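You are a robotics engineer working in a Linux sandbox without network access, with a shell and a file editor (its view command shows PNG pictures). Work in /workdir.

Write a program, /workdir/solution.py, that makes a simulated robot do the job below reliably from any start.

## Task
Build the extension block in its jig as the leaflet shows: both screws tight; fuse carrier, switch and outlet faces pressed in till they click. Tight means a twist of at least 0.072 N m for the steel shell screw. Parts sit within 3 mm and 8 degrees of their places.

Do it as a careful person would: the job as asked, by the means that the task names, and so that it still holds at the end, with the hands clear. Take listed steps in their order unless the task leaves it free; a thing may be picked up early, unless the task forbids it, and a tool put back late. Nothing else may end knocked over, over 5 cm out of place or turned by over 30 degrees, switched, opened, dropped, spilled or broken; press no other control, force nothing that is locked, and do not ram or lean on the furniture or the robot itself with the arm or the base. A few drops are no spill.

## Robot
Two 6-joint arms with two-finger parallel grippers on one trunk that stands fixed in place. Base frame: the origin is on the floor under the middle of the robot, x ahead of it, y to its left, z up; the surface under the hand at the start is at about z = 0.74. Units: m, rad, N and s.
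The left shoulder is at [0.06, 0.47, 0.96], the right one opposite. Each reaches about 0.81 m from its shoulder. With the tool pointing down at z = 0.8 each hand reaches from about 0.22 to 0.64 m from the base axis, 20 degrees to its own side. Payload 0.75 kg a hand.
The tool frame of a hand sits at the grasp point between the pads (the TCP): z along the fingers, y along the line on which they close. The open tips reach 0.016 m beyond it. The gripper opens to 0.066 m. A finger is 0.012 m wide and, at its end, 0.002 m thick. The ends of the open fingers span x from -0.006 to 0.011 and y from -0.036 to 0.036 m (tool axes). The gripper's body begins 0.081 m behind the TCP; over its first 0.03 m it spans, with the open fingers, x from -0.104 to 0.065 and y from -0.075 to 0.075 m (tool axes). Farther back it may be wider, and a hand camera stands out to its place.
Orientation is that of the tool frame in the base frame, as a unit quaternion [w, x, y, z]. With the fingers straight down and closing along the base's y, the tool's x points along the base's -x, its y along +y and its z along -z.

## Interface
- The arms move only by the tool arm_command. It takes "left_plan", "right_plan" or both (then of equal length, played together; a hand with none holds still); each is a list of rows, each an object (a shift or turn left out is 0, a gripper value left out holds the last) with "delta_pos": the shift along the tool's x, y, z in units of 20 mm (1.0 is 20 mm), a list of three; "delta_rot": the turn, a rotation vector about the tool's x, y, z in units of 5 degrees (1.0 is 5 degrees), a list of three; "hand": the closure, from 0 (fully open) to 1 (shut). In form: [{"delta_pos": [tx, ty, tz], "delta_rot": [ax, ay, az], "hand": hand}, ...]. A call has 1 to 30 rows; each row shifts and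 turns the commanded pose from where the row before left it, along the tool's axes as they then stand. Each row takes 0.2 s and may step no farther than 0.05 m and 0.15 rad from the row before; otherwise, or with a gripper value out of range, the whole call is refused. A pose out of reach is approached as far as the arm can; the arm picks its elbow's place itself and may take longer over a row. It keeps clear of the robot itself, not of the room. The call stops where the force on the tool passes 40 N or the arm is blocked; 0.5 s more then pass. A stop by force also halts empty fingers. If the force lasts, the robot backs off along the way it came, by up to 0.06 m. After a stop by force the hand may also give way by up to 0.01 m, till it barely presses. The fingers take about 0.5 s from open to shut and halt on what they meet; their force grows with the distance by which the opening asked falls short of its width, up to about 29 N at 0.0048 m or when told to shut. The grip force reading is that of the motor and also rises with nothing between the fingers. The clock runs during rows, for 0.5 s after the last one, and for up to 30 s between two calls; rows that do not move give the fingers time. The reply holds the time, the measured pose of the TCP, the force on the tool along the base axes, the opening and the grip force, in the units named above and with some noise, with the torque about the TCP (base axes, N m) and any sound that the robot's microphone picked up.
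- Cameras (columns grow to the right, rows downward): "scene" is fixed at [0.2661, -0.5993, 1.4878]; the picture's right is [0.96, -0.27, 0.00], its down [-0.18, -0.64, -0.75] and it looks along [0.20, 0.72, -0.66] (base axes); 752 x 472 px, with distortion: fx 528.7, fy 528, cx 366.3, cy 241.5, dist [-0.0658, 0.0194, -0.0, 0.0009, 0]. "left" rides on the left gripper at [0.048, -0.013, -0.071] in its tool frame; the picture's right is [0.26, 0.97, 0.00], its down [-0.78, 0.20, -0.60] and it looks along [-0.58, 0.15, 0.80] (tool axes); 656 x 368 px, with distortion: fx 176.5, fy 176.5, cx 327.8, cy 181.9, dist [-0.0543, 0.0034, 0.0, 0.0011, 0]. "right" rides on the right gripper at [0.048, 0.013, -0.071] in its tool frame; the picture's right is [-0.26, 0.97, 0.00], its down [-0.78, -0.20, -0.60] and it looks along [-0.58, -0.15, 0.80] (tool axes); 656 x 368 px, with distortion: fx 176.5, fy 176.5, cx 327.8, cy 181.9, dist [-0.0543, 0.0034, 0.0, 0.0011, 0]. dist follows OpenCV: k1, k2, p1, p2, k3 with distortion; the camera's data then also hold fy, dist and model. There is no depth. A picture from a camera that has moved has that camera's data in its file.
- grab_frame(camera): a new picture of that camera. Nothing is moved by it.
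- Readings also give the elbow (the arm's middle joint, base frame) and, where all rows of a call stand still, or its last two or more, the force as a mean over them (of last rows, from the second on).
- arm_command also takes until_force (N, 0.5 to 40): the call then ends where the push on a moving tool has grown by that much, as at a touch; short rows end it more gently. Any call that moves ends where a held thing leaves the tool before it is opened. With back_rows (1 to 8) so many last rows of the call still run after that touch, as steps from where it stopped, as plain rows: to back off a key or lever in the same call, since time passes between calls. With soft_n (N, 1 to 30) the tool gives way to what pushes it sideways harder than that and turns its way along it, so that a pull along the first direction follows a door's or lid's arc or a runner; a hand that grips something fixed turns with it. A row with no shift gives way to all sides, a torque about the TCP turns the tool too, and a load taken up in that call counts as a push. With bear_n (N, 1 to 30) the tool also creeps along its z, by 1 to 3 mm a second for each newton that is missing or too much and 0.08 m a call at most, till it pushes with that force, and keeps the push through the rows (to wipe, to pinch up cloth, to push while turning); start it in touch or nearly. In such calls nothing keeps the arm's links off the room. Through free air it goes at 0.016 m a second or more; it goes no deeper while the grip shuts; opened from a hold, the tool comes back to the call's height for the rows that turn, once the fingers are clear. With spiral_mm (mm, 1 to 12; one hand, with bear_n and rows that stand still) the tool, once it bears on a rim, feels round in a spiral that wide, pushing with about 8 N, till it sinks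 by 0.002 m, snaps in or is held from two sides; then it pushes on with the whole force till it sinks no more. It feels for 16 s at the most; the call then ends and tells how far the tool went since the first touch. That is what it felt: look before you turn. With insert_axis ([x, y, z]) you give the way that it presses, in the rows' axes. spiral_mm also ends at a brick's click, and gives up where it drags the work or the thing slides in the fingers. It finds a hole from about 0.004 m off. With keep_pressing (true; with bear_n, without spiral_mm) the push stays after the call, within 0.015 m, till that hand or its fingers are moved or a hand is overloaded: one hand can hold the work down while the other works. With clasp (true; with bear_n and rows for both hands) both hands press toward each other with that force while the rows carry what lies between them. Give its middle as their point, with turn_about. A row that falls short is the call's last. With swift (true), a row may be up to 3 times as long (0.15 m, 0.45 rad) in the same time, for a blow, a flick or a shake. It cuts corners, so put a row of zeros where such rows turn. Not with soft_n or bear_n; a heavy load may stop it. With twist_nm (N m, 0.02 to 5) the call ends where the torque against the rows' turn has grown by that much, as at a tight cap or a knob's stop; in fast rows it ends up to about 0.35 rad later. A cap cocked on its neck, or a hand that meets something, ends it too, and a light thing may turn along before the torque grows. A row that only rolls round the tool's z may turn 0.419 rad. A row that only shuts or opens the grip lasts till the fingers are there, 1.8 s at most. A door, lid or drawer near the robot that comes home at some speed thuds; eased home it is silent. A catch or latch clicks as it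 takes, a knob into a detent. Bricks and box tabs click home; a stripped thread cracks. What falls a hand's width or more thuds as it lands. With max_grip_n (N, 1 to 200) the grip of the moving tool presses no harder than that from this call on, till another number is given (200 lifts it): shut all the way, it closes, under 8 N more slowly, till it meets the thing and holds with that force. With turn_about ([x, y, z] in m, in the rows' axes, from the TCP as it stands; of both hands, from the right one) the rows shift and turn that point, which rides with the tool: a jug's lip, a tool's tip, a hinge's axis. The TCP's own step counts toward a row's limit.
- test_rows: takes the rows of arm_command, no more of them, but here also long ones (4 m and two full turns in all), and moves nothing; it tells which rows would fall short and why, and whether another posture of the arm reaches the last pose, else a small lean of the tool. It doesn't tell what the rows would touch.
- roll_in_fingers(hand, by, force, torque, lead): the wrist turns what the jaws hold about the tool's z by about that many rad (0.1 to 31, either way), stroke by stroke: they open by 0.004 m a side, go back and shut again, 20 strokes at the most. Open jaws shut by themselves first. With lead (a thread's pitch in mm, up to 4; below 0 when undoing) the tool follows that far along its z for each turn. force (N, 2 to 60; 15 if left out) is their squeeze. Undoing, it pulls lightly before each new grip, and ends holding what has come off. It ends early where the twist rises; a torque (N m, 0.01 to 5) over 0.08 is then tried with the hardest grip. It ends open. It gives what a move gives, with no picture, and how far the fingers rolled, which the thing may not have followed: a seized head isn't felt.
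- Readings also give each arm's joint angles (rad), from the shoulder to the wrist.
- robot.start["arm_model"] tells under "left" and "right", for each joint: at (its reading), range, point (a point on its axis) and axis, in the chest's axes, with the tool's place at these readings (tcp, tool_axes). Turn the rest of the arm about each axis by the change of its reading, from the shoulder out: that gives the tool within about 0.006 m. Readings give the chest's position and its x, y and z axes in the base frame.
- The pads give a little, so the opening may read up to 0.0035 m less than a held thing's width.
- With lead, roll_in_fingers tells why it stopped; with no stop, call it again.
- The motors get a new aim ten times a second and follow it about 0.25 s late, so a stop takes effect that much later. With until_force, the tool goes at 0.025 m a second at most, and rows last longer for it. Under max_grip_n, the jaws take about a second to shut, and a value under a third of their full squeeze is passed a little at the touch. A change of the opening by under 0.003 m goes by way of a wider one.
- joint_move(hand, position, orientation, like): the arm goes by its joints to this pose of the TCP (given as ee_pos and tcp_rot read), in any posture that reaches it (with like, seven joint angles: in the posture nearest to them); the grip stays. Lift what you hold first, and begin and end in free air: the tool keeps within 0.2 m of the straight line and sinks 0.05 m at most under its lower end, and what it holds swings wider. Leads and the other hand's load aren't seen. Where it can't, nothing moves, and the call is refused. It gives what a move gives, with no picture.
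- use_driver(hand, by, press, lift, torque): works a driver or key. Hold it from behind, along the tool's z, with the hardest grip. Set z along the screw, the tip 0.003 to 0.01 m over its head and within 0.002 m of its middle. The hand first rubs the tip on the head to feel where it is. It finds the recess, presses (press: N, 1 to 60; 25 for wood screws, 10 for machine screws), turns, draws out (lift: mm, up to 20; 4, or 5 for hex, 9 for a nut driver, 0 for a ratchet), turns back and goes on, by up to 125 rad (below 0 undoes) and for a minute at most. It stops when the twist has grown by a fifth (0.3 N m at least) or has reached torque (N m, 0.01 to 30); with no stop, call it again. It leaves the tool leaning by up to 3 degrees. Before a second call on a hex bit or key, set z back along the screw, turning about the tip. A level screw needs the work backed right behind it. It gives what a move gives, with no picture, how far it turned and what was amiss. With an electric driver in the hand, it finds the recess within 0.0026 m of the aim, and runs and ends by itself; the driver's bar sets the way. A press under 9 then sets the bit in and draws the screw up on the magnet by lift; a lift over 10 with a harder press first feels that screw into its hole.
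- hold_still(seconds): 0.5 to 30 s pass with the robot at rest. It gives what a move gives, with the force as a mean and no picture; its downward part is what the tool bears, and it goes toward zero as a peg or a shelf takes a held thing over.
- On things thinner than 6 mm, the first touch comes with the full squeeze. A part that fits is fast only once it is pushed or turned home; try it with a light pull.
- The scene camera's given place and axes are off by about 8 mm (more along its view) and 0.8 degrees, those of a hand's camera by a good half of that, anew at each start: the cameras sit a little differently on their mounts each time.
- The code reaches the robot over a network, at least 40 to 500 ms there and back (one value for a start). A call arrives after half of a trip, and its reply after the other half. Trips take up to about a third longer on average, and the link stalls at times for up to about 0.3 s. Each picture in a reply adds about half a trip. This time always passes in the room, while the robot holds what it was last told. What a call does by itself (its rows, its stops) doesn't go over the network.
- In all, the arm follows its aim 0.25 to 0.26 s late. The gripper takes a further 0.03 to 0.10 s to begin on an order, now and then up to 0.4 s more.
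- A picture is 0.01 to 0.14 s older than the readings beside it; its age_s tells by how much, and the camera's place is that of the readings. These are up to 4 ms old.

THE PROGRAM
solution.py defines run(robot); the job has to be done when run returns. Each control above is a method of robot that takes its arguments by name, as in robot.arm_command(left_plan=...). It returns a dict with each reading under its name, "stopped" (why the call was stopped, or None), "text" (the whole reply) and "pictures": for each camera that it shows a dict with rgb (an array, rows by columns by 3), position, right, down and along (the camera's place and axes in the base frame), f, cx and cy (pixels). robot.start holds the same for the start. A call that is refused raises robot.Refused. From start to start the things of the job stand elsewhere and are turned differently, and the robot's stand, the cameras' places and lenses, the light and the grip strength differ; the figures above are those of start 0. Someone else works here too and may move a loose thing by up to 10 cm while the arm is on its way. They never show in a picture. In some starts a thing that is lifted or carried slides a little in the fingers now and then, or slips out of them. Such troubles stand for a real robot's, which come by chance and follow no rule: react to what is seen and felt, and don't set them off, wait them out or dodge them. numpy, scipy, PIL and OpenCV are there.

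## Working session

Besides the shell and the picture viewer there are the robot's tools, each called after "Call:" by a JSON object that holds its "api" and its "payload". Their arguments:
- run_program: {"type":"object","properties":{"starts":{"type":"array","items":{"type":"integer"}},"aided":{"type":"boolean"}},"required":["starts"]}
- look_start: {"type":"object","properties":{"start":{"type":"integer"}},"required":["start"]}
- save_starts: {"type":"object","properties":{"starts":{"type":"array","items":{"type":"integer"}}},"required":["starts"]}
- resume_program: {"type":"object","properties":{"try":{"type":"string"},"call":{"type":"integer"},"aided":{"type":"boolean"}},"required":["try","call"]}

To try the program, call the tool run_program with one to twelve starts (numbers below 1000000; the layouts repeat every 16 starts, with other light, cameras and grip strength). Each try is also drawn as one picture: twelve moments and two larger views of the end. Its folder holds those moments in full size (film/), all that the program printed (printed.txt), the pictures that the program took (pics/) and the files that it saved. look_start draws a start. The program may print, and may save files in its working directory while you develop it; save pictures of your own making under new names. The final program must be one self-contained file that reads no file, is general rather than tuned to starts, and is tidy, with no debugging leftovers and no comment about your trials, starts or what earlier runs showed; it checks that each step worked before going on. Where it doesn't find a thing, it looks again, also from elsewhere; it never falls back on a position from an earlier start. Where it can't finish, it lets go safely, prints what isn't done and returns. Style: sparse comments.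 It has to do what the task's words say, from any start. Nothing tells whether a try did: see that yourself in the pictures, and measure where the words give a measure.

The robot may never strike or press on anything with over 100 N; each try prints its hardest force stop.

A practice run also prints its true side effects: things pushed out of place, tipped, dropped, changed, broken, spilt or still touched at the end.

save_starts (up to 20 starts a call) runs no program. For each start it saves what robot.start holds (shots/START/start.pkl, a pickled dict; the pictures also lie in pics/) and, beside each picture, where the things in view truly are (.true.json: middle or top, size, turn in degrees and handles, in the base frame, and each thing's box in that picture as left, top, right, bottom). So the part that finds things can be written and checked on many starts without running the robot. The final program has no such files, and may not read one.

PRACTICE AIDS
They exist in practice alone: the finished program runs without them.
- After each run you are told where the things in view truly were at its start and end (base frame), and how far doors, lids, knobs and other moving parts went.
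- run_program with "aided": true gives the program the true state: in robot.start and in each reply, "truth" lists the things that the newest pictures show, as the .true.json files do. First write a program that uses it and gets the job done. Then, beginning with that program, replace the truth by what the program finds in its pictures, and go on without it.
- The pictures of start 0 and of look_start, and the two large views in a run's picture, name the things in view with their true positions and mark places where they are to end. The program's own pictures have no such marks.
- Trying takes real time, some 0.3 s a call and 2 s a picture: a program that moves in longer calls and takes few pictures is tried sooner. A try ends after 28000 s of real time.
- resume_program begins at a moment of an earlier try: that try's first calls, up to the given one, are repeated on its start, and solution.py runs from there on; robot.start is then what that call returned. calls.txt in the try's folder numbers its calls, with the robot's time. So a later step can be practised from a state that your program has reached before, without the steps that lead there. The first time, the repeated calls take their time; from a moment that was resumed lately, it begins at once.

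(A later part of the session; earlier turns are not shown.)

View /workdir/v/a.png

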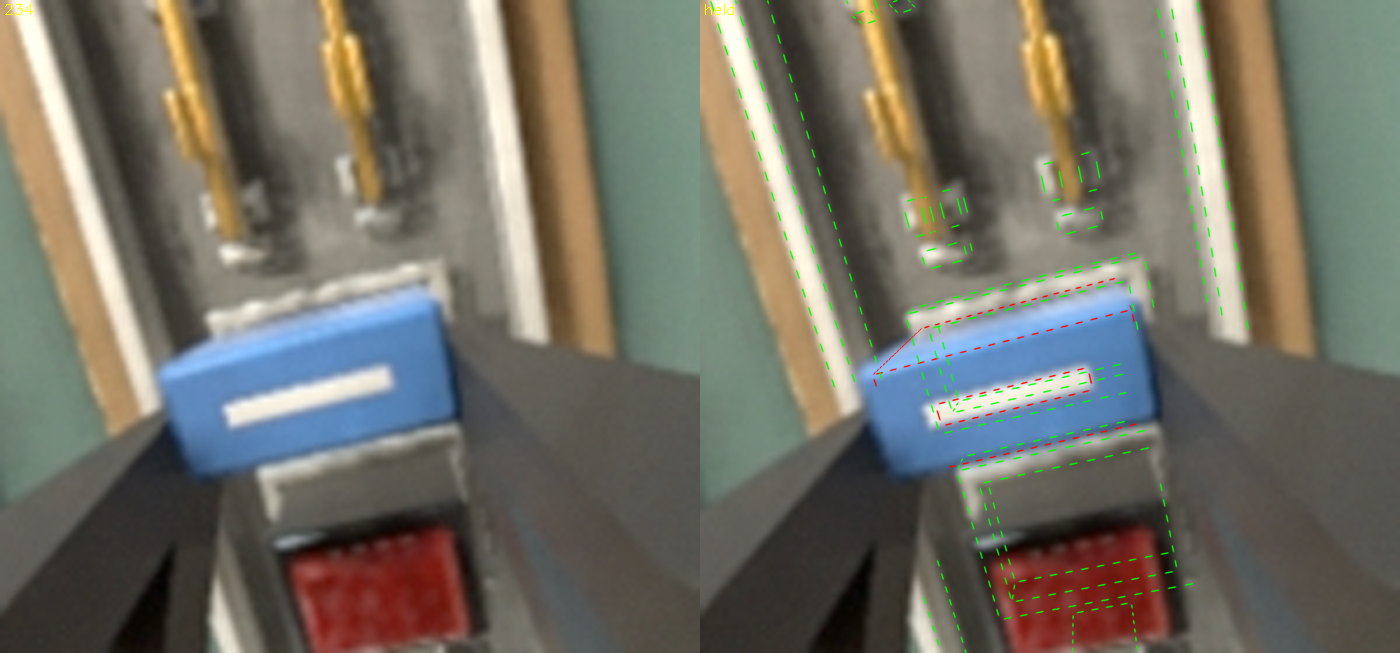

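```bash
cd /workdir; ls; wc -l src/*.py dev/*.py; cat src/00_geometry.py src/10_shapes.py src/15_parts.py
```

```text
dev
pics
runs
shots
solution.py
src
src_old_010
src_old_014
start0
v
   145 src/00_geometry.py
   147 src/10_shapes.py
    91 src/15_parts.py
   203 src/20_vision.py
    74 src/30_room.py
   242 src/40_arm.py
   192 src/50_survey.py
   323 src/55_finding.py
   239 src/60_handling.py
   113 src/70_board.py
   150 src/80_assembly.py
     8 dev/a1.py
     4 dev/a2.py
    11 dev/a3.py
     4 dev/a4.py
     6 dev/a5.py
     7 dev/a6.py
     9 dev/a7.py
    16 dev/a8.py
     5 dev/a9.py
    72 dev/aid.py
    17 dev/aimlog.py
    62 dev/ba.py
     6 dev/build.py
    33 dev/c1.py
    21 dev/cam.py
    16 dev/crop.py
    24 dev/d1.py
    12 dev/d2.py
    13 dev/d4.py
    15 dev/d5.py
    15 dev/d6.py
    17 dev/d7.py
    31 dev/dbg.py
    72 dev/dry.py
    12 dev/exp1.py
    46 dev/exp2.py
    54 dev/exp3.py
   106 dev/exp4.py
    86 dev/exp5.py
    96 dev/exp6.py
   111 dev/exp7.py
    67 dev/exp8.py
    56 dev/f1.py
    15 dev/f2.py
     6 dev/f3.py
    11 dev/f4.py
   152 dev/fitlib.py
    23 dev/g1.py
    14 dev/g2.py
    16 dev/g3.py
    20 dev/h1.py
    35 dev/h2.py
    10 dev/h3.py
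    38 dev/h4.py
    14 dev/h5.py
    55 dev/h6.py
    17 dev/j1.py
    11 dev/j2.py
    21 dev/k1.py
    17 dev/k2.py
    25 dev/k3.py
     9 dev/k4.py
    25 dev/k5.py
     8 dev/k6.py
    15 dev/k7.py
    86 dev/kin.py
  1919 dev/lib.py
    22 dev/m1.py
     8 dev/m2.py
     6 dev/m3.py
    28 dev/m4.py
    15 dev/m5.py
    11 dev/m6.py
    29 dev/mkdata.py
    18 dev/models.py
    19 dev/mont.py
     9 dev/qlog.py
    35 dev/rec.py
    13 dev/s1.py
    16 dev/show.py
    14 dev/t1.py
    16 dev/t2.py
     4 dev/t3.py
    21 dev/t4.py
    19 dev/v1.py
     9 dev/z.py
    10 dev/zz.py
  5933 total
"""Builds the extension block: finds the parts, pulls the jig within reach, assembles, pushes the jig back."""
import copy
import functools
import itertools
import re
from types import SimpleNamespace as Record

import cv2
import numpy as np
from scipy.spatial import ConvexHull
from scipy.spatial.transform import Rotation

MM = 1e-3
DEG = np.pi / 180
X, Y, Z = np.eye(3)
RANDOM = np.random.default_rng(0)


# ---------------------------------------------------------------- geometry

def rot(vector):
    return cv2.Rodrigues(np.array(vector, float))[0]


def rotvec(R):
    return cv2.Rodrigues(np.ascontiguousarray(R[:3, :3]))[0].ravel()


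def pose(R=None, p=(0, 0, 0)):
    T = np.eye(4)
    T[:3, 3] = p
    if R is not None:
        T[:3, :3] = R
    return T


def at(x=0, y=0, z=0, yaw=0):
    return pose(rot(Z * yaw), np.array([x, y, z]) * MM)


def inv(T):
    return pose(T[:3, :3].T, -T[:3, :3].T @ T[:3, 3])


def apply(T, points):
    return np.asarray(points) @ T[:3, :3].T + T[:3, 3]


def shifted(T, shift):
    return pose(T[:3, :3], T[:3, 3] + shift)


def nudged(T, step, pivot=None):
    """T shifted by step[:3] and turned by step[3:] about the pivot, all in the outer frame's axes."""
    R = rot(step[3:])
    pivot = T[:3, 3] if pivot is None else pivot
    return pose(R @ T[:3, :3], pivot + R @ (T[:3, 3] - pivot) + step[:3])


def gap(A, B):
    """The step that takes A to B."""
    return np.r_[B[:3, 3] - A[:3, 3], rotvec(B[:3, :3] @ A[:3, :3].T)]


def norm(v):
    return np.sqrt(np.einsum('...k,...k', v, v))


def unit(v):
    return v / (norm(v)[..., None] + 1e-12)


def wrap(angle):
    return (angle + np.pi) % (2 * np.pi) - np.pi


def yaw_of(T):
    return np.arctan2(T[1, 0], T[0, 0])


def level(angle):
    return np.array([np.cos(angle), np.sin(angle), 0])


def downward(yaw, pitch=0, lean=0):
    """Tool axes with the camera's side toward yaw; a positive pitch lowers the camera's side."""
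    return rot(Z * yaw) @ np.diag([1., -1, -1]) @ rot(X * lean) @ rot(-Y * pitch)


# ---------------------------------------------------------------- arm kinematics

SHOULDER = {'left': np.array([.06, .47, .96]), 'right': np.array([.06, -.47, .96])}
UPPER_ARM, FOREARM, HAND = np.array([.05955, 0, .3]), .3, .19975
LOWEST = np.array([-2.9, -1.7, .5, -2.9, .3, -2.95])
HIGHEST = np.array([2.9, 1.18, 2.9, 2.9, 2.12, 2.95])


def chain(side, q):
    """Tool pose, elbow, wrist and joint axes."""
    waist = rot(Z * q[0])
    elbow = SHOULDER[side] + waist @ rot(Y * q[1]) @ UPPER_ARM
    forearm = waist @ rot(Y * (q[1] + q[2])) @ rot(Z * q[3])
    wrist = elbow + FOREARM * forearm[:, 2]
    R = forearm @ rot(Y * q[4]) @ rot(Z * q[5])
    axes = np.array([Z, waist[:, 1], waist[:, 1], forearm[:, 2], forearm[:, 1], R[:, 2]])
    return pose(R, wrist + HAND * R[:, 2]), elbow, wrist, axes


def forward(side, q):
    return chain(side, q)[0]


def jacobian(side, q, point):
    _, elbow, wrist, axes = chain(side, q)
    origins = np.array([SHOULDER[side], SHOULDER[side], elbow, wrist, wrist, wrist])
    return np.c_[np.cross(axes, point - origins), axes].T


def inverse(side, T):
    """Joint angles for a tool pose or an array of them; beyond reach the elbow comes out straight."""
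    w = T[..., :3, 3] - HAND * T[..., :3, 2] - SHOULDER[side]
    length, crank = norm(UPPER_ARM), np.arctan2(UPPER_ARM[0], UPPER_ARM[2])
    bend = np.arccos(np.clip((norm(w) ** 2 - length ** 2 - FOREARM ** 2) / (2 * length * FOREARM), -1, 1))
    waist = np.arctan2(w[..., 1], w[..., 0])
    lift = (np.arctan2(norm(w[..., :2]), w[..., 2]) - crank
            - np.arctan2(FOREARM * np.sin(bend), length + FOREARM * np.cos(bend)))
    c, s, C, S = np.cos(waist), np.sin(waist), np.cos(lift + bend + crank), np.sin(lift + bend + crank)
    M = np.stack([c * C, s * C, -S, -s, c, 0 * c, c * S, s * S, C], -1).reshape(*w.shape, 3) @ T[..., :3, :3]
    return np.stack([waist, lift, bend + crank, np.arctan2(M[..., 1, 2], M[..., 0, 2]),
                     np.arccos(np.clip(M[..., 2, 2], -1, 1)), np.arctan2(M[..., 2, 1], -M[..., 2, 0])], -1)


def allowed(q):
    return ((q > LOWEST) & (q < HIGHEST)).all(-1)


def awkwardness(side, T):
    """The cost of working at each tool pose: near the ends of the joints' ranges or with the hand aslant."""
    q = inverse(side, T)
    bend, wrist, roll, slant = q[..., 2], q[..., 4], np.abs(q[..., 5]), 1 + T[..., 2, 2]
    excess = [3 * (.85 - bend), 4 * (bend - 2.1), 4 * (.65 - wrist), 2 * (roll - 2.5)]
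    possible = allowed(q) & (bend > .62) & (wrist > .4) & (roll < 2.8) & (slant < .5)
    return np.where(possible, np.maximum(excess, 0).sum(0) + 4 * slant, np.inf)


# ---------------------------------------------------------------- shapes (mm)

def box(x, y, width, depth, bottom, top):
    return np.array(list(itertools.product((x - width / 2, x + width / 2), (y - depth / 2, y + depth / 2),
                                           (bottom, top))), float)


def slab(width, depth, radius, bottom, top):
    arc = np.linspace(0, np.pi / 2, 4)
    return np.array([[i * (width / 2 - radius + radius * np.cos(a)), j * (depth / 2 - radius + radius * np.sin(a)), z]
                     for i in (-1, 1) for j in (-1, 1) for a in arc for z in (bottom, top)])


def lathe(*profile, x=0, sides=12):
    angles = np.arange(sides) * 2 * np.pi / sides
    return np.array([[x + r * np.cos(a), r * np.sin(a), z] for a in angles for r, z in profile])


def walls(x, width, depth, thick, bottom, top):
    return ([box(x + s * (width + thick) / 2, 0, thick, depth + 2 * thick, bottom, top) for s in (-1, 1)]
            + [box(x, s * (depth + thick) / 2, width, thick, bottom, top) for s in (-1, 1)])


def outline(x, y, width, depth, z):
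    corners = box(x, y, width, depth, z, z)[[0, 2, 6, 4]]
    return [(corners[k - 1], corners[k]) for k in range(4)]


def fill(x, y, z, step):
    """Points over the surface of a box given by its three ranges."""
    axes = [np.linspace(a, b, 1 + int(np.ceil((b - a) / step))) for a, b in (x, y, z)]
    points = np.array(list(itertools.product(*axes)))
    return points[((points == points.min(0)) | (points == points.max(0))).any(1)]


class Shape:
    """The first convex solid less the cuts, plus the other solids; marks are lines drawn on it."""

    def __init__(self, solids, cuts=(), marks=(), step=1.5, channel='colour', polar=False):
        self.solids, self.cuts, self.channel, self.polar = solids, len(cuts), channel, polar
        self.corners = np.vstack(solids) * MM
        planes, self.first, lines = [], [], []
        for k, points in enumerate([solids[0], *cuts, *solids[1:]]):
            hull = ConvexHull(points * MM)
            eq = hull.equations
            self.first.append(len(planes))
            planes += list(eq[np.unique(np.round(eq, 6) + 0., axis=0, return_index=True)[1]])
            for i, neighbours in enumerate(hull.neighbors):
                for corner, j in enumerate(neighbours):
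                    if j > i and eq[i, :3] @ eq[j, :3] < .9999:
                        lines.append((*hull.points[np.delete(hull.simplices[i], corner)], k))
        lines += [(a * MM, b * MM, -1) for a, b in marks]
        self.planes = np.array(planes)
        self.owner = np.repeat(np.arange(len(self.first)), np.diff(self.first + [len(planes)]))
        samples = []
        for a, b, k in lines:
            n = int(np.clip(norm(b - a) / (step * MM), 1, 100))
            samples += [np.r_[a + (b - a) * (i + .5) / n, (b - a) / n, k] for i in range(n)]
        samples = np.array(samples)
        self.points, self.spans, self.is_mark = samples[:, :3], samples[:, 3:6], samples[:, 6] < 0

    def holds(self, points):
        within = np.maximum.reduceat(points @ self.planes[:, :3].T + self.planes[:, 3], self.first, axis=1) < 0
        return within[:, 0] & ~within[:, 1:self.cuts + 1].any(1) | within[:, self.cuts + 1:].any(1)

    def cast(self, origin, rays):
        """Distance (9 where nothing is hit), surface normal and solid along each ray."""
        slope = (rays @ self.planes[:, :3].T).astype(np.float32)
        slope[slope == 0] = 1e-12
        t = -(self.planes[:, :3] @ origin + self.planes[:, 3]).astype(np.float32) / slope
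        enter = np.maximum.reduceat(np.where(slope < 0, t, -9), self.first, axis=1)
        leave = np.minimum.reduceat(np.where(slope > 0, t, 9), self.first, axis=1)
        n, row = self.cuts + 1, np.arange(len(rays))
        through = np.zeros(len(rays), int)
        for _ in range(min(self.cuts, 3)):
            exits = np.where((enter[:, 1:n] < enter[:, :1] + 2e-6) & (leave[:, 1:n] > enter[:, :1]), leave[:, 1:n], -9)
            cut = exits.argmax(1)
            inside = exits[row, cut] > 0
            enter[inside, 0], through[inside] = exits[row, cut][inside], cut[inside] + 1
        enter[(enter > leave - 2e-6) | (enter < 0)] = 9
        enter[:, 1:n] = 9
        solid = enter.argmin(1)
        depth = enter[row, solid]
        solid = np.where(solid == 0, through, solid)
        face = np.where(self.owner == solid[:, None], np.abs(t - depth[:, None]), 99).argmin(1)
        normal = self.planes[face, :3] * np.where((solid > 0) & (solid < n), -1, 1)[:, None]
        return depth, normal, np.where(depth < 9, solid, -1)

    def edges(self, T, view):
        """The edge samples that the view shows; each one's side vector points to the farther surface."""
        i = np.flatnonzero(view.sees(apply(T, self.points)))
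        origin = apply(inv(T), view.T[:3, 3])
        distance = norm(self.points[i] - origin)
        ray = unit(self.points[i] - origin)
        side = np.cross(ray, unit(self.spans[i]))
        across, side = norm(side), unit(side)
        a, b = (self.cast(origin, ray + s * side * 4e-5 / distance[:, None]) for s in (1, -1))
        swap = a[0] < b[0]
        jump = np.abs(a[0] - b[0]) > 8e-4
        keep = ((np.abs(np.minimum(a[0], b[0]) - distance) < 6e-4) & (across > .15)
                & (jump | ((a[1] * b[1]).sum(1) < .8) | self.is_mark[i]))
        outer = np.maximum(a[0], b[0]) > 8
        far_up = (np.where(swap, b[1][:, 2], a[1][:, 2]) > .9) & ~outer
        near_up = np.where(swap, a[1][:, 2], b[1][:, 2]) > .9
        shade = np.where(near_up & (~far_up | jump), -1, np.where(far_up & ~near_up & ~jump, 1, 0))
        return Record(points=self.points[i][keep], spans=self.spans[i][keep], outer=outer[keep], shade=shade[keep],
                      side=(side * np.where(swap, -1, 1)[:, None])[keep], mark=self.is_mark[i][keep])


# The jig's frame: origin under the middle of the lower shell, x toward the cord, y away from the robot.
FLOOR, RIM, LID = 2.6, 16, 30
SCREW_X, FACE_X, FUSE_X, SWITCH_X, SLEEVE_X, STRIP_X, STRIP_Y = (-100, 79), (-71, -37, -3), 28, 56, 97, -37, 9.5
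MAT, BOARD = (0, -45, 526, 240), (0, -45, 536, 250)
BOARD_THICKNESS = 12
BENCH_FRONT = -.28
STOPS = [box(s * 115.5, 0, 10, 28, 0, 6) for s in (-1, 1)] + [box(0, s * 33.5, 100, 10, 0, 6) for s in (-1, 1)]
FIXTURES = ([box(187, -33, 30, 26, 0, 6), box(172, -100, 56, 22, 0, 12), box(237, -107, 30, 30, 0, 58)]
            + [box(-205 + x, y, 10, 16, 0, 6) for x in (-40, 40) for y in (0, 40)])
LOWER_SOLIDS = ([slab(220, 56, 6, 0, RIM)]
                + [wall for x in SCREW_X for wall in walls(x, 4.8, 4.8, 2.6, FLOOR, 26.6)]
                + walls(FUSE_X, 12.5, 28.5, 2.7, FLOOR, 9.7) + walls(SWITCH_X, 20.5, 26.5, 2.7, FLOOR, 9.7)
                + walls(SLEEVE_X, 14.5, 18.6, 2.6, FLOOR, 7.1)
                + [box(STRIP_X + x, a * STRIP_Y + b * 2.5, 4.7, 2.4, FLOOR, 9.2) for x in (-44, -16, 16, 44)
                   for a in (-1, 1) for b in (-1, 1)]
                + [box(STRIP_X + b * 49.7, a * STRIP_Y, 2.4, 6, FLOOR, 9.2) for a in (-1, 1) for b in (-1, 1)]
                + [box(a * 94, b * 23.3, 8, 2.4, FLOOR, 20) for a in (-1, 1) for b in (-1, 1)])
LOWER_CUTS = [slab(214, 50, 3, FLOOR, RIM), box(108.5, 0, 3, 13, 12, RIM)]
UPPER_CUTS = ([slab(214, 50, 3, 0, 11.4), box(FUSE_X, 0, 13.4, 29.4, 11, 14), box(SWITCH_X, 0, 21.4, 27.6, 11, 14)]
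              + [box(x, 0, 26, 34, 11, 14) for x in FACE_X] + [lathe((2.5, 11), (2.5, 14), x=x) for x in SCREW_X])
LOWER = Shape(LOWER_SOLIDS, LOWER_CUTS, step=2.5, polar=True)
CLOSED = Shape([slab(220, 56, 6, 0, RIM + 13.8)], [cut + RIM * Z for cut in UPPER_CUTS], step=2)
MAT_SHAPE = Shape([box(*MAT, -.01, 0)], step=5, channel='green', polar=True)

# A finger in the tool's axes, from its pad's plane outward; the lines are its outline as the hand's camera sees it.
FINGER = [np.array([[-1.3, 0, 16], [8, 0, 16], [8.3, 2.4, 16], [-1.3, 2.4, 16], [-29, 7.7, -60], [24, 7.7, -60],
                    [19, 25, -35], [-19, 25, -35], [24, 26, -60], [-29, 26, -60]]),
          np.array([[x, y, z] for y in (7, 26) for x, z in ((18, -38), (27, -46), (28, -56), (22, -85),
                                                            (-24, -85), (-24, -45))])]
PAD_X = 3.4
FINGER_LINES = [((-3.7, .7, 9.4), (-24, 6.4, -46.7), 14, 1), ((1.5, 0, 16), (5.2, 0, 16), 3, -1),
                ((9.4, 4.9, 10.5), (17, 21.7, -27.7), 12, -1)]


def on_finger(points, sign, width):
    return np.asarray(points, float) * [1, sign, 1] + [0, sign * width / MM / 2, 0]


def along_x(points, z):
    return points[:, [2, 1, 0]] + [0, 0, z]


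def ring(y, radius, z):
    points = lathe((radius, z), sides=10) + [0, y, 0]
    return list(zip(points, np.roll(points, 1, 0)))


class Kind:
    """A sort of part. Its frame has the origin under its middle and the jig's axes when it is in place.

    holds: (point, closing axis, width); the first is the one to assemble with.
    bites: how far the fingertips may reach past that point.
    depth: how far the part sinks into its seat; catch: how much of that is left when it meets its snap or thread.
    aside: a place next to its seat where it stands on the rim.
    patch: a box on the part and its colours, which tell its top from its bottom.
    """

    def __init__(self, name, colours, shape, seats, holds, bites, depth, aside, catch=0, twins=2, patch=None, holes=()):
        self.name, self.colours, self.shape, self.seats, self.patch = name, colours, shape, seats, patch
        self.depth, self.catch, self.aside = depth * MM, catch * MM, np.r_[aside, 0, 0] * MM
        self.low, self.high = shape.corners.min(0), shape.corners.max(0)
        self.middle, self.size = (self.low + self.high) / 2, norm(self.high - self.low)
        self.skin = fill(*zip(self.low, self.high), .012)
        inner = RANDOM.uniform(self.low, self.high, (600, 3))
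        self.inner = inner[shape.holds(inner)][:70] - self.middle
        margin = .003 + .02 * self.size
        self.outer = fill(*zip(self.low - margin, self.high + margin), margin + .1 * self.size) - self.middle
        self.outer = np.vstack([self.outer] + [np.array(hole) * MM - self.middle for hole in holes])
        self.twins = [at(yaw=2 * np.pi * k / twins) for k in range(twins)]
        self.grips = []
        for (point, axis, width), angle, flip, bite, twin in itertools.product(
                holds, np.arange(-180, 180, 7.5) * DEG, (0, np.pi), bites, self.twins[:max(1, twins // 2)]):
            R = rot(axis * angle) @ downward(flip + np.pi / 2 * axis[0])
            self.grips.append(Record(T=twin @ pose(R, (point + R @ [-PAD_X, 0, bite - 16]) * MM), width=width * MM,
                                     cost=.12 * (bites[0] - bite), seating=axis is holds[0][1] and R[2, 2] < -.6))


STRIP = Kind('contact strip', ['brass'],
             Shape([box(0, 0, 96, 2.1, 0, 12.6)] + [box(x, 0, 8, 4, 11.6, 18.6) for x in (-34, 0, 34)]),
             [at(STRIP_X, y, FLOOR) for y in (STRIP_Y, -STRIP_Y)], [((0, 0, 14), Y, 4)], (6, 3, 0),
             depth=6.6, aside=(0, 2.3))
SWITCH = Kind('switch', ['black', 'red'], Shape([box(0, 0, 19.6, 25.6, .2, 27.6), box(0, 0, 14.8, 20.3, 27.6, 31.5)]),
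              [at(SWITCH_X, 0, FLOOR)], [((0, 0, 19), Y, 26), ((0, 0, 19), X, 20)], (8, 5, 2, -1),
              depth=7, aside=(1.6, 2), catch=4.4, patch=(box(0, 0, 16, 22, 28, 33), ['red']))
FUSE = Kind('fuse carrier', ['blue'], Shape([box(0, 0, 11.7, 27.6, .2, 29.8)], marks=outline(0, 0, 2.4, 16.5, 29.8)),
            [at(FUSE_X, 0, FLOOR)], [((0, 0, 20), Y, 28), ((0, 0, 20), X, 12)], (9, 5, 2, -1),
            depth=7, aside=(1.6, 2), catch=4.4,
            patch=(box(0, 0, 14, 19, 11, 13), ['brass', 'wood', 'bench', 'grey', 'white', 'black']))
SLEEVE = Kind('cord sleeve', ['grey'],
              Shape([box(0, 0, 13.8, 17.5, .2, 19.6), along_x(lathe((6.7, 7), (4.1, 24.1)), 11.7)]),
              [at(SLEEVE_X, 0, FLOOR)], [((0, 0, 13), Y, 18), ((8.5, 0, 11.7), X, 31)], (6, 3, 0, -2),
              depth=4.4, aside=(-2.6, 0), twins=1)
UPPER = Kind('upper shell', ['white'], Shape([slab(220, 56, 6, 0, 13.8)], UPPER_CUTS, step=2),
             [at(0, 0, RIM)], [((x, 0, 8), Y, 56) for x in (3, -22, 28)], (5, 2),
             depth=5, aside=(0, 1.8), twins=1,
             holes=[(x + a, b, 12) for x in FACE_X + (SWITCH_X,) for a in (-5, 0, 5) for b in (-8, -3, 3, 8)])
SCREW = Kind('screw', ['steel'], Shape([lathe((4.5, 16.2), (4.5, 19.4)), lathe((2.1, 0), (2.1, 16.2))], step=1),
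             [at(x, 0, LID - 16) for x in SCREW_X], [((0, 0, 18), Y, 9)], (4, 2),
             depth=16, aside=(0, 2.5), catch=8, twins=12)
FACE = Kind('outlet face', ['pink'], Shape([slab(31, 38.8, 3, 6.8, 11.8), box(0, 0, 25, 33, 0, 6.8)],
                                           marks=ring(9.5, 2.4, 11.8) + ring(-9.5, 2.4, 11.8)),
            [at(x, 0, LID - 7) for x in FACE_X], [((0, 0, 9.5), Y, 39), ((0, 0, 9.5), X, 31)], (4, 1.5),
            depth=7, aside=(1.2, 2), catch=4)
KINDS = STRIP, SWITCH, FUSE, SLEEVE, UPPER, SCREW, FACE


class Part:
    """T is its pose; grip is the pose of the tool that holds it, in the part's frame."""

    def __init__(self, kind, T):
        self.kind, self.seat, self.grip = kind, None, None
        self.place(T)

    def place(self, T):
        self.T = T
        if self.kind is SCREW and abs(T[2, 2]) < .9:
            self.T = T @ at(yaw=np.arctan2(T[2, 1], T[2, 0]))

    @property
    def centre(self):
        return apply(self.T, self.kind.middle)

    def block(self):
        return around(self.T, self.kind.shape.corners / MM, 'part')

    def solids(self):
        return [apply(self.T, solid * MM) for solid in self.kind.shape.solids]
```

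```bash
cd /workdir; cat src/20_vision.py src/30_room.py
```

```text
# ---------------------------------------------------------------- pictures

class View:
    """One picture with the camera's pose T; range is how far (level, mm) each pixel sees, 0 on the fingers."""

    def __init__(self, picture, T):
        self.rgb, self.T = picture['rgb'], T
        self.K = np.array([[picture['f'], 0, picture['cx']], [0, picture['fy'], picture['cy']], [0, 0, 1]])
        self.dist = np.array(picture['dist'], float)
        self.range = np.full(self.rgb.shape[:2], 9999, np.int16)
        self.cache = {}

    def project(self, points):
        c = (np.asarray(points) - self.T[:3, 3]) @ self.T[:3, :3]
        depth = np.maximum(c[..., 2], .3 * norm(c))
        x, y = c[..., 0] / depth, c[..., 1] / depth
        r = x * x + y * y
        k1, k2, p1, p2, k3 = self.dist
        g = 1 + r * (k1 + r * (k2 + r * k3))
        return np.stack([self.K[0, 0] * (x * g + 2 * p1 * x * y + p2 * (r + 2 * x * x)) + self.K[0, 2],
                         self.K[1, 1] * (y * g + p1 * (r + 2 * y * y) + 2 * p2 * x * y) + self.K[1, 2]], -1)

    def rays(self, pixels):
        flat = cv2.undistortPointsIter(np.array(pixels, float).reshape(-1, 1, 2), self.K, self.dist, None, None,
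                                       (3, 20, 1e-7)).reshape(-1, 2)
        return unit(np.c_[flat, np.ones(len(flat))] @ self.T[:3, :3].T)

    def sees(self, points, uv=None):
        offset = np.asarray(points) - self.T[:3, 3]
        uv = self.project(points) if uv is None else uv
        (u, v), (rows, columns) = np.moveaxis(uv, -1, 0), self.range.shape
        inside = (u > 3) & (u < columns - 4) & (v > 3) & (v < rows - 4) & (offset @ self.T[:3, 2] > .33 * norm(offset))
        reach = self.range[((v + .5) * inside).astype(int), ((u + .5) * inside).astype(int)]
        return inside & (np.hypot(offset[..., 0], offset[..., 1]) < reach * MM)

    def channel(self, name):
        if name not in self.cache:
            self.cache[name] = CHANNELS[name](self).astype(np.float32)
        return self.cache[name]

    def gradient(self, name, blur):
        if (name, blur) not in self.cache:
            image = cv2.GaussianBlur(self.channel(name), (0, 0), blur)
            self.cache[name, blur] = [np.atleast_3d(g) * blur for g in np.gradient(image, axis=(1, 0))]
        return self.cache[name, blur]


def greenness(view):
    rgb = cv2.GaussianBlur(view.rgb.astype(np.float32), (0, 0), .8)
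    return np.clip((rgb[..., 1] - rgb[..., 0]) / (rgb[..., 1] + rgb[..., 0] + 20), -.1, .12) * 2


CHANNELS = {
    'colour': lambda view: np.sqrt(view.rgb / np.float32(255) + .02),
    'log': lambda view: np.log(view.rgb.mean(2) + 60),
    'green': greenness,
}


def sample(image, uv, how=cv2.INTER_CUBIC):
    uv = uv.astype(np.float32)
    return cv2.remap(image, uv[..., 0], uv[..., 1], how, borderMode=cv2.BORDER_REPLICATE)


def edge_peaks(image, uv, normal, span, polarity):
    """Offsets and strengths of the edges met along each normal; a known polarity damps the others."""
    steps = np.arange(-span - 1, span + 1.01, .5)
    line = uv[:, None] + steps[None, :, None] * normal[:, None]
    along = normal[:, None, ::-1] * [1, -1]
    profile = np.atleast_3d(sum(sample(image, line + k * along) for k in (-1, 0, 1)) / 3)
    change = profile[:, 2:] - profile[:, :-2]
    g = np.sqrt((change ** 2).mean(2)) * np.where(change.mean(2) * polarity[:, None] < 0, .15, 1)
    before, middle, after = g[:, :-2], g[:, 1:-1], g[:, 2:]
    peak = (middle >= before) & (middle > after)
    return steps[2:-2] + peak * .25 * (after - before) / np.maximum(2 * middle - after - before, 1e-6), middle * peak


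def edge_terms(view, shape, T, edges, span, pivot):
    """For each edge sample: how the pose moves it in the picture, the peaks near it, and its weight."""
    points = apply(T, edges.points)
    uv = view.project(points)
    slope = np.stack([view.project(points + 1e-5 * axis) - uv for axis in (X, Y, Z)], 1) * 1e5
    along = np.einsum('nk,nkj->nj', edges.spans @ T[:3, :3].T, slope)
    normal = unit(along[:, ::-1] * [1, -1])
    push = np.einsum('nkj,nj->nk', slope, normal)
    sign = np.where((push * (edges.side @ T[:3, :3].T)).sum(1) < 0, -1, 1)[:, None]
    offsets, strengths = edge_peaks(view.channel(shape.channel), uv, normal * sign, span, edges.shade * shape.polar)
    return np.c_[push, np.cross(points - pivot, push)] * sign, offsets, strengths, np.minimum(norm(along) / 3, 1)


def pull_to_edges(terms, span, prior, moved):
    """The step that best takes the samples to their peaks, its certainty, and each sample's support."""
    J, offsets, strengths, length = (np.concatenate(part) for part in zip(*terms))
    appeal = strengths ** 2.5 / (strengths ** 2 + .03 ** 2)
    step = np.zeros(len(prior))
    for scale in np.geomspace(span * .7, max(.4, span * .25), 6):
        pull = appeal * np.exp(-.5 * ((offsets - (J @ step)[:, None]) / scale) ** 2)
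        total = pull.sum(1)
        support = length * total / (total + .08)
        weighted = J * (support / (3 * scale ** 2))[:, None]
        info = weighted.T @ J
        step = np.linalg.solve(info + prior, weighted.T @ ((pull * offsets).sum(1) / (total + 1e-9)) - prior @ moved)
    return step, Record(info=info, score=support.sum() / length.sum(), count=length.sum())


def certainty(spread, axes=np.eye(3)):
    """spread: a pose's doubt in mm and degrees along the axes."""
    frame = np.kron(np.eye(2), axes)
    return frame @ np.diag(1 / (np.array(spread) * np.repeat([MM, DEG], 3)) ** 2) @ frame.T


def fit(shapes, T, views, spread, spans=(5, 3, 2, 1.5), axes=np.eye(3), pivot=(0, 0, 0)):
    """Moves shapes that share a pose onto the pictures' edges; they turn about the pivot, a point of theirs."""
    start, result = T @ pose(p=pivot), Record(T=T, score=0, info=np.zeros((6, 6)), count=0)
    for k, span in enumerate(spans):
        if k % 3 == 0:
            seen = [(view, shape, edges) for view in views for shape in shapes for edges in [shape.edges(T, view)]
                    if len(edges.points) > 5]
        if seen:
            centre = T @ pose(p=pivot)
            terms = [edge_terms(view, shape, T, edges, span, centre[:3, 3]) for view, shape, edges in seen]
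            step, result = pull_to_edges(terms, span, certainty(spread, axes), gap(start, centre))
            result.T = T = nudged(T, step, centre[:3, 3])
    return result


def lattice(reach, step):
    return np.array(list(itertools.product(*[np.arange(-(r // step), r // step + 1) * step for r in reach]))) * MM


def edge_match(shape, T, views, shifts, blur=1., most=120):
    """How well the shape's edges lie on the pictures' edges, for each of the shifts."""
    total, weight = np.zeros(len(shifts)), 1e-9
    for view in views:
        edges = shape.edges(T, view)
        if len(edges.points) < 6:
            continue
        few = slice(None, None, 1 + len(edges.points) // most)
        points = apply(T, edges.points[few])
        uv = view.project(points)
        along = view.project(points + edges.spans[few] @ T[:3, :3].T) - uv
        length = norm(along) * few.step
        normal = unit(along[:, ::-1] * [1, -1])
        aside = view.project(points + .1 * MM * unit(edges.side[few]) @ T[:3, :3].T) - uv
        nx, ny = (normal * np.sign((aside * normal).sum(1))[:, None]).T[..., None].astype(np.float32)
        moved = view.project((points + shifts[:, None]).astype(np.float32))
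        gx, gy = (np.atleast_3d(sample(g, moved, cv2.INTER_LINEAR)) for g in view.gradient(shape.channel, blur))
        across, aslant = gx * nx + gy * ny, gx * ny - gy * nx
        strength = np.maximum(np.sqrt((across ** 2).mean(2)) - np.sqrt((aslant ** 2).mean(2)), 0)
        if shape.polar:
            strength *= across.mean(2) * edges.shade[few] >= 0
        total += strength / (strength + .015) @ length
        weight += length.sum()
    return total / weight


class Hidden:
    """A shape without the edges that lie behind the screens, each a shape and its pose."""

    def __init__(self, shape, screens):
        self.shape, self.screens, self.channel, self.polar = shape, screens, shape.channel, shape.polar

    def edges(self, T, view):
        edges = self.shape.edges(T, view)
        for screen, U in self.screens:
            origin = apply(inv(U), view.T[:3, 3])
            rays = apply(inv(U) @ T, edges.points) - origin
            if len(rays):
                keep = screen.cast(origin, unit(rays))[0] > norm(rays) - .0015
                edges = Record(**{name: values[keep] for name, values in vars(edges).items()})
        return edges


class FingerOutline:
    channel, polar = 'log', True

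    def __init__(self, width):
        rows = [np.c_[np.linspace(a, b, n), np.tile(np.r_[unit(b - a) * 4, np.cross(Y, unit(b - a)) * turn], (n, 1))]
                for sign in (-1, 1) for *ends, n, turn in FINGER_LINES for a, b in [on_finger(ends, sign, width)]]
        self.rows = np.vstack(rows) * MM

    def edges(self, T, view):
        rows = self.rows[view.sees(apply(T, self.rows[:, :3]))]
        return Record(points=rows[:, :3], spans=rows[:, 3:6], side=rows[:, 6:], shade=np.ones(len(rows)))


def find_mount(views, width):
    """Where the camera truly sits on the hand, from the fingers' outline; the views hold its given place."""
    fingers, shifts = FingerOutline(width), lattice((13, 13, 13), 1.5)
    match = edge_match(fingers, np.eye(4), views, shifts, 2.) - (norm(shifts) / .08) ** 2
    found = fit([fingers], pose(p=shifts[match.argmax()]), views, (3, 3, 3, .3, .3, .3), (6, 4, 3, 2, 2))
    return inv(found.T) @ views[0].T, found.score


def hand_mask(view, mount, width):
    fingers = Shape([on_finger(solid, sign, width) for sign in (-1, 1) for solid in FINGER], step=100)
    rows, columns = view.range.shape
    pixels = np.mgrid[1.5:rows:4, 1.5:columns:4][::-1].reshape(2, -1).T
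    hit = fingers.cast(mount[:3, 3], view.rays(pixels) @ view.T[:3, :3] @ mount[:3, :3].T)[0] < 9
    soft = cv2.resize(hit.reshape(rows // 4, columns // 4).astype(np.float32), (columns, rows))
    return (cv2.GaussianBlur(soft, (0, 0), 2.5) < .1) * np.int16(9999)


# ---------------------------------------------------------------- what the arms must keep clear of

def finger_points():
    points = []
    for back in (0, 3, 7, 12, 18, 26, 36, 48, 62, 78):
        slope = min(back, 72)
        points += list(fill((-1.3 - .36 * slope, 8.3 + .26 * slope), (.1 * slope, min(2.4 + .44 * slope, 26)),
                            (16 - back, 16 - back), 5 + back / 4))
    return np.array(points)


FINGER_POINTS = finger_points()
HAND_POINTS = np.vstack([fill((-26, 26), (-62, 62), (-100, -84), 18), fill((30, 60), (-22, 22), (-100, -76), 16),
                         fill((-104, -62), (-19, 19), (-125, -96), 14), fill((-60, 28), (-26, 26), (-150, -105), 24)])


@functools.lru_cache(200)
def hand_points(width):
    return np.vstack([on_finger(FINGER_POINTS, sign, width) for sign in (-1, 1)] + [HAND_POINTS]) * MM


def block(frame, x, y, z, radius=0, name=''):
    """A box given by its ranges in the frame (mm), grown by the radius."""
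    low, high = np.array([x, y, z], float).T
    return Record(T=frame @ pose(p=(low + high) / 2 * MM), half=(high - low) / 2 * MM, radius=radius * MM, name=name)


def around(frame, points, name=''):
    return block(frame, *zip(points.min(0), points.max(0)), name=name)


def driver(frame, x, y):
    return [block(frame, (x, x), (y, y), (122, 196), 17, 'driver'), block(frame, (x, x), (y, y), (58, 120), 4, 'driver'),
            around(frame, box(x, y, 30, 30, 0, 58), 'driver')]


STAND = block(np.eye(4), (-300, 175), (-700, 700), (0, 860), name='stand')
TALL = ('bench', 'leaflet', 'driver', 'stand')


class Obstacles:
    def __init__(self, blocks):
        self.blocks, self.nearby = blocks, {}
        self.R = np.hstack([b.T[:3, :3] for b in blocks]).astype(np.float32)
        self.origin = np.hstack([b.T[:3, 3] @ b.T[:3, :3] for b in blocks]).astype(np.float32)
        self.half = np.hstack([b.half for b in blocks]).astype(np.float32)
        self.radius = np.array([b.radius for b in blocks], np.float32)

    def near(self, point, reach):
        key = tuple((point / .04).round())
        if key not in self.nearby:
            close = self.distances(np.array([key]) * .04)[0] < reach
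            self.nearby[key] = Obstacles([b for b, keep in zip(self.blocks, close) if keep or b.name in TALL])
        return self.nearby[key]

    def distances(self, points):
        """From each point to each block; below zero inside."""
        d = (np.abs(points.astype(np.float32) @ self.R - self.origin) - self.half).reshape(len(points), -1, 3)
        outside = np.maximum(d, 0)
        inside = np.minimum(np.maximum(np.maximum(d[..., 0], d[..., 1]), d[..., 2]), 0)
        return np.sqrt(np.einsum('nbk,nbk->nb', outside, outside)) + inside - self.radius

    def arm_clearance(self, side, q, points):
        T, elbow, wrist, _ = chain(side, q)
        links = np.vstack([np.linspace(elbow, wrist, 13), np.linspace(wrist, wrist + .06 * T[:3, 2], 4)])
        return min(self.distances(apply(T, points)).min(), self.distances(links).min() - .033)

    def hide(self, eye, points):
        """Whether a block stands between the eye and each point."""
        steps = np.linspace(.12, .9, 14)[:, None, None]
        between = (points + (eye - points) * steps).reshape(-1, 3)
        return (self.distances(between).min(1) < 0).reshape(len(steps), -1).any(0)
```

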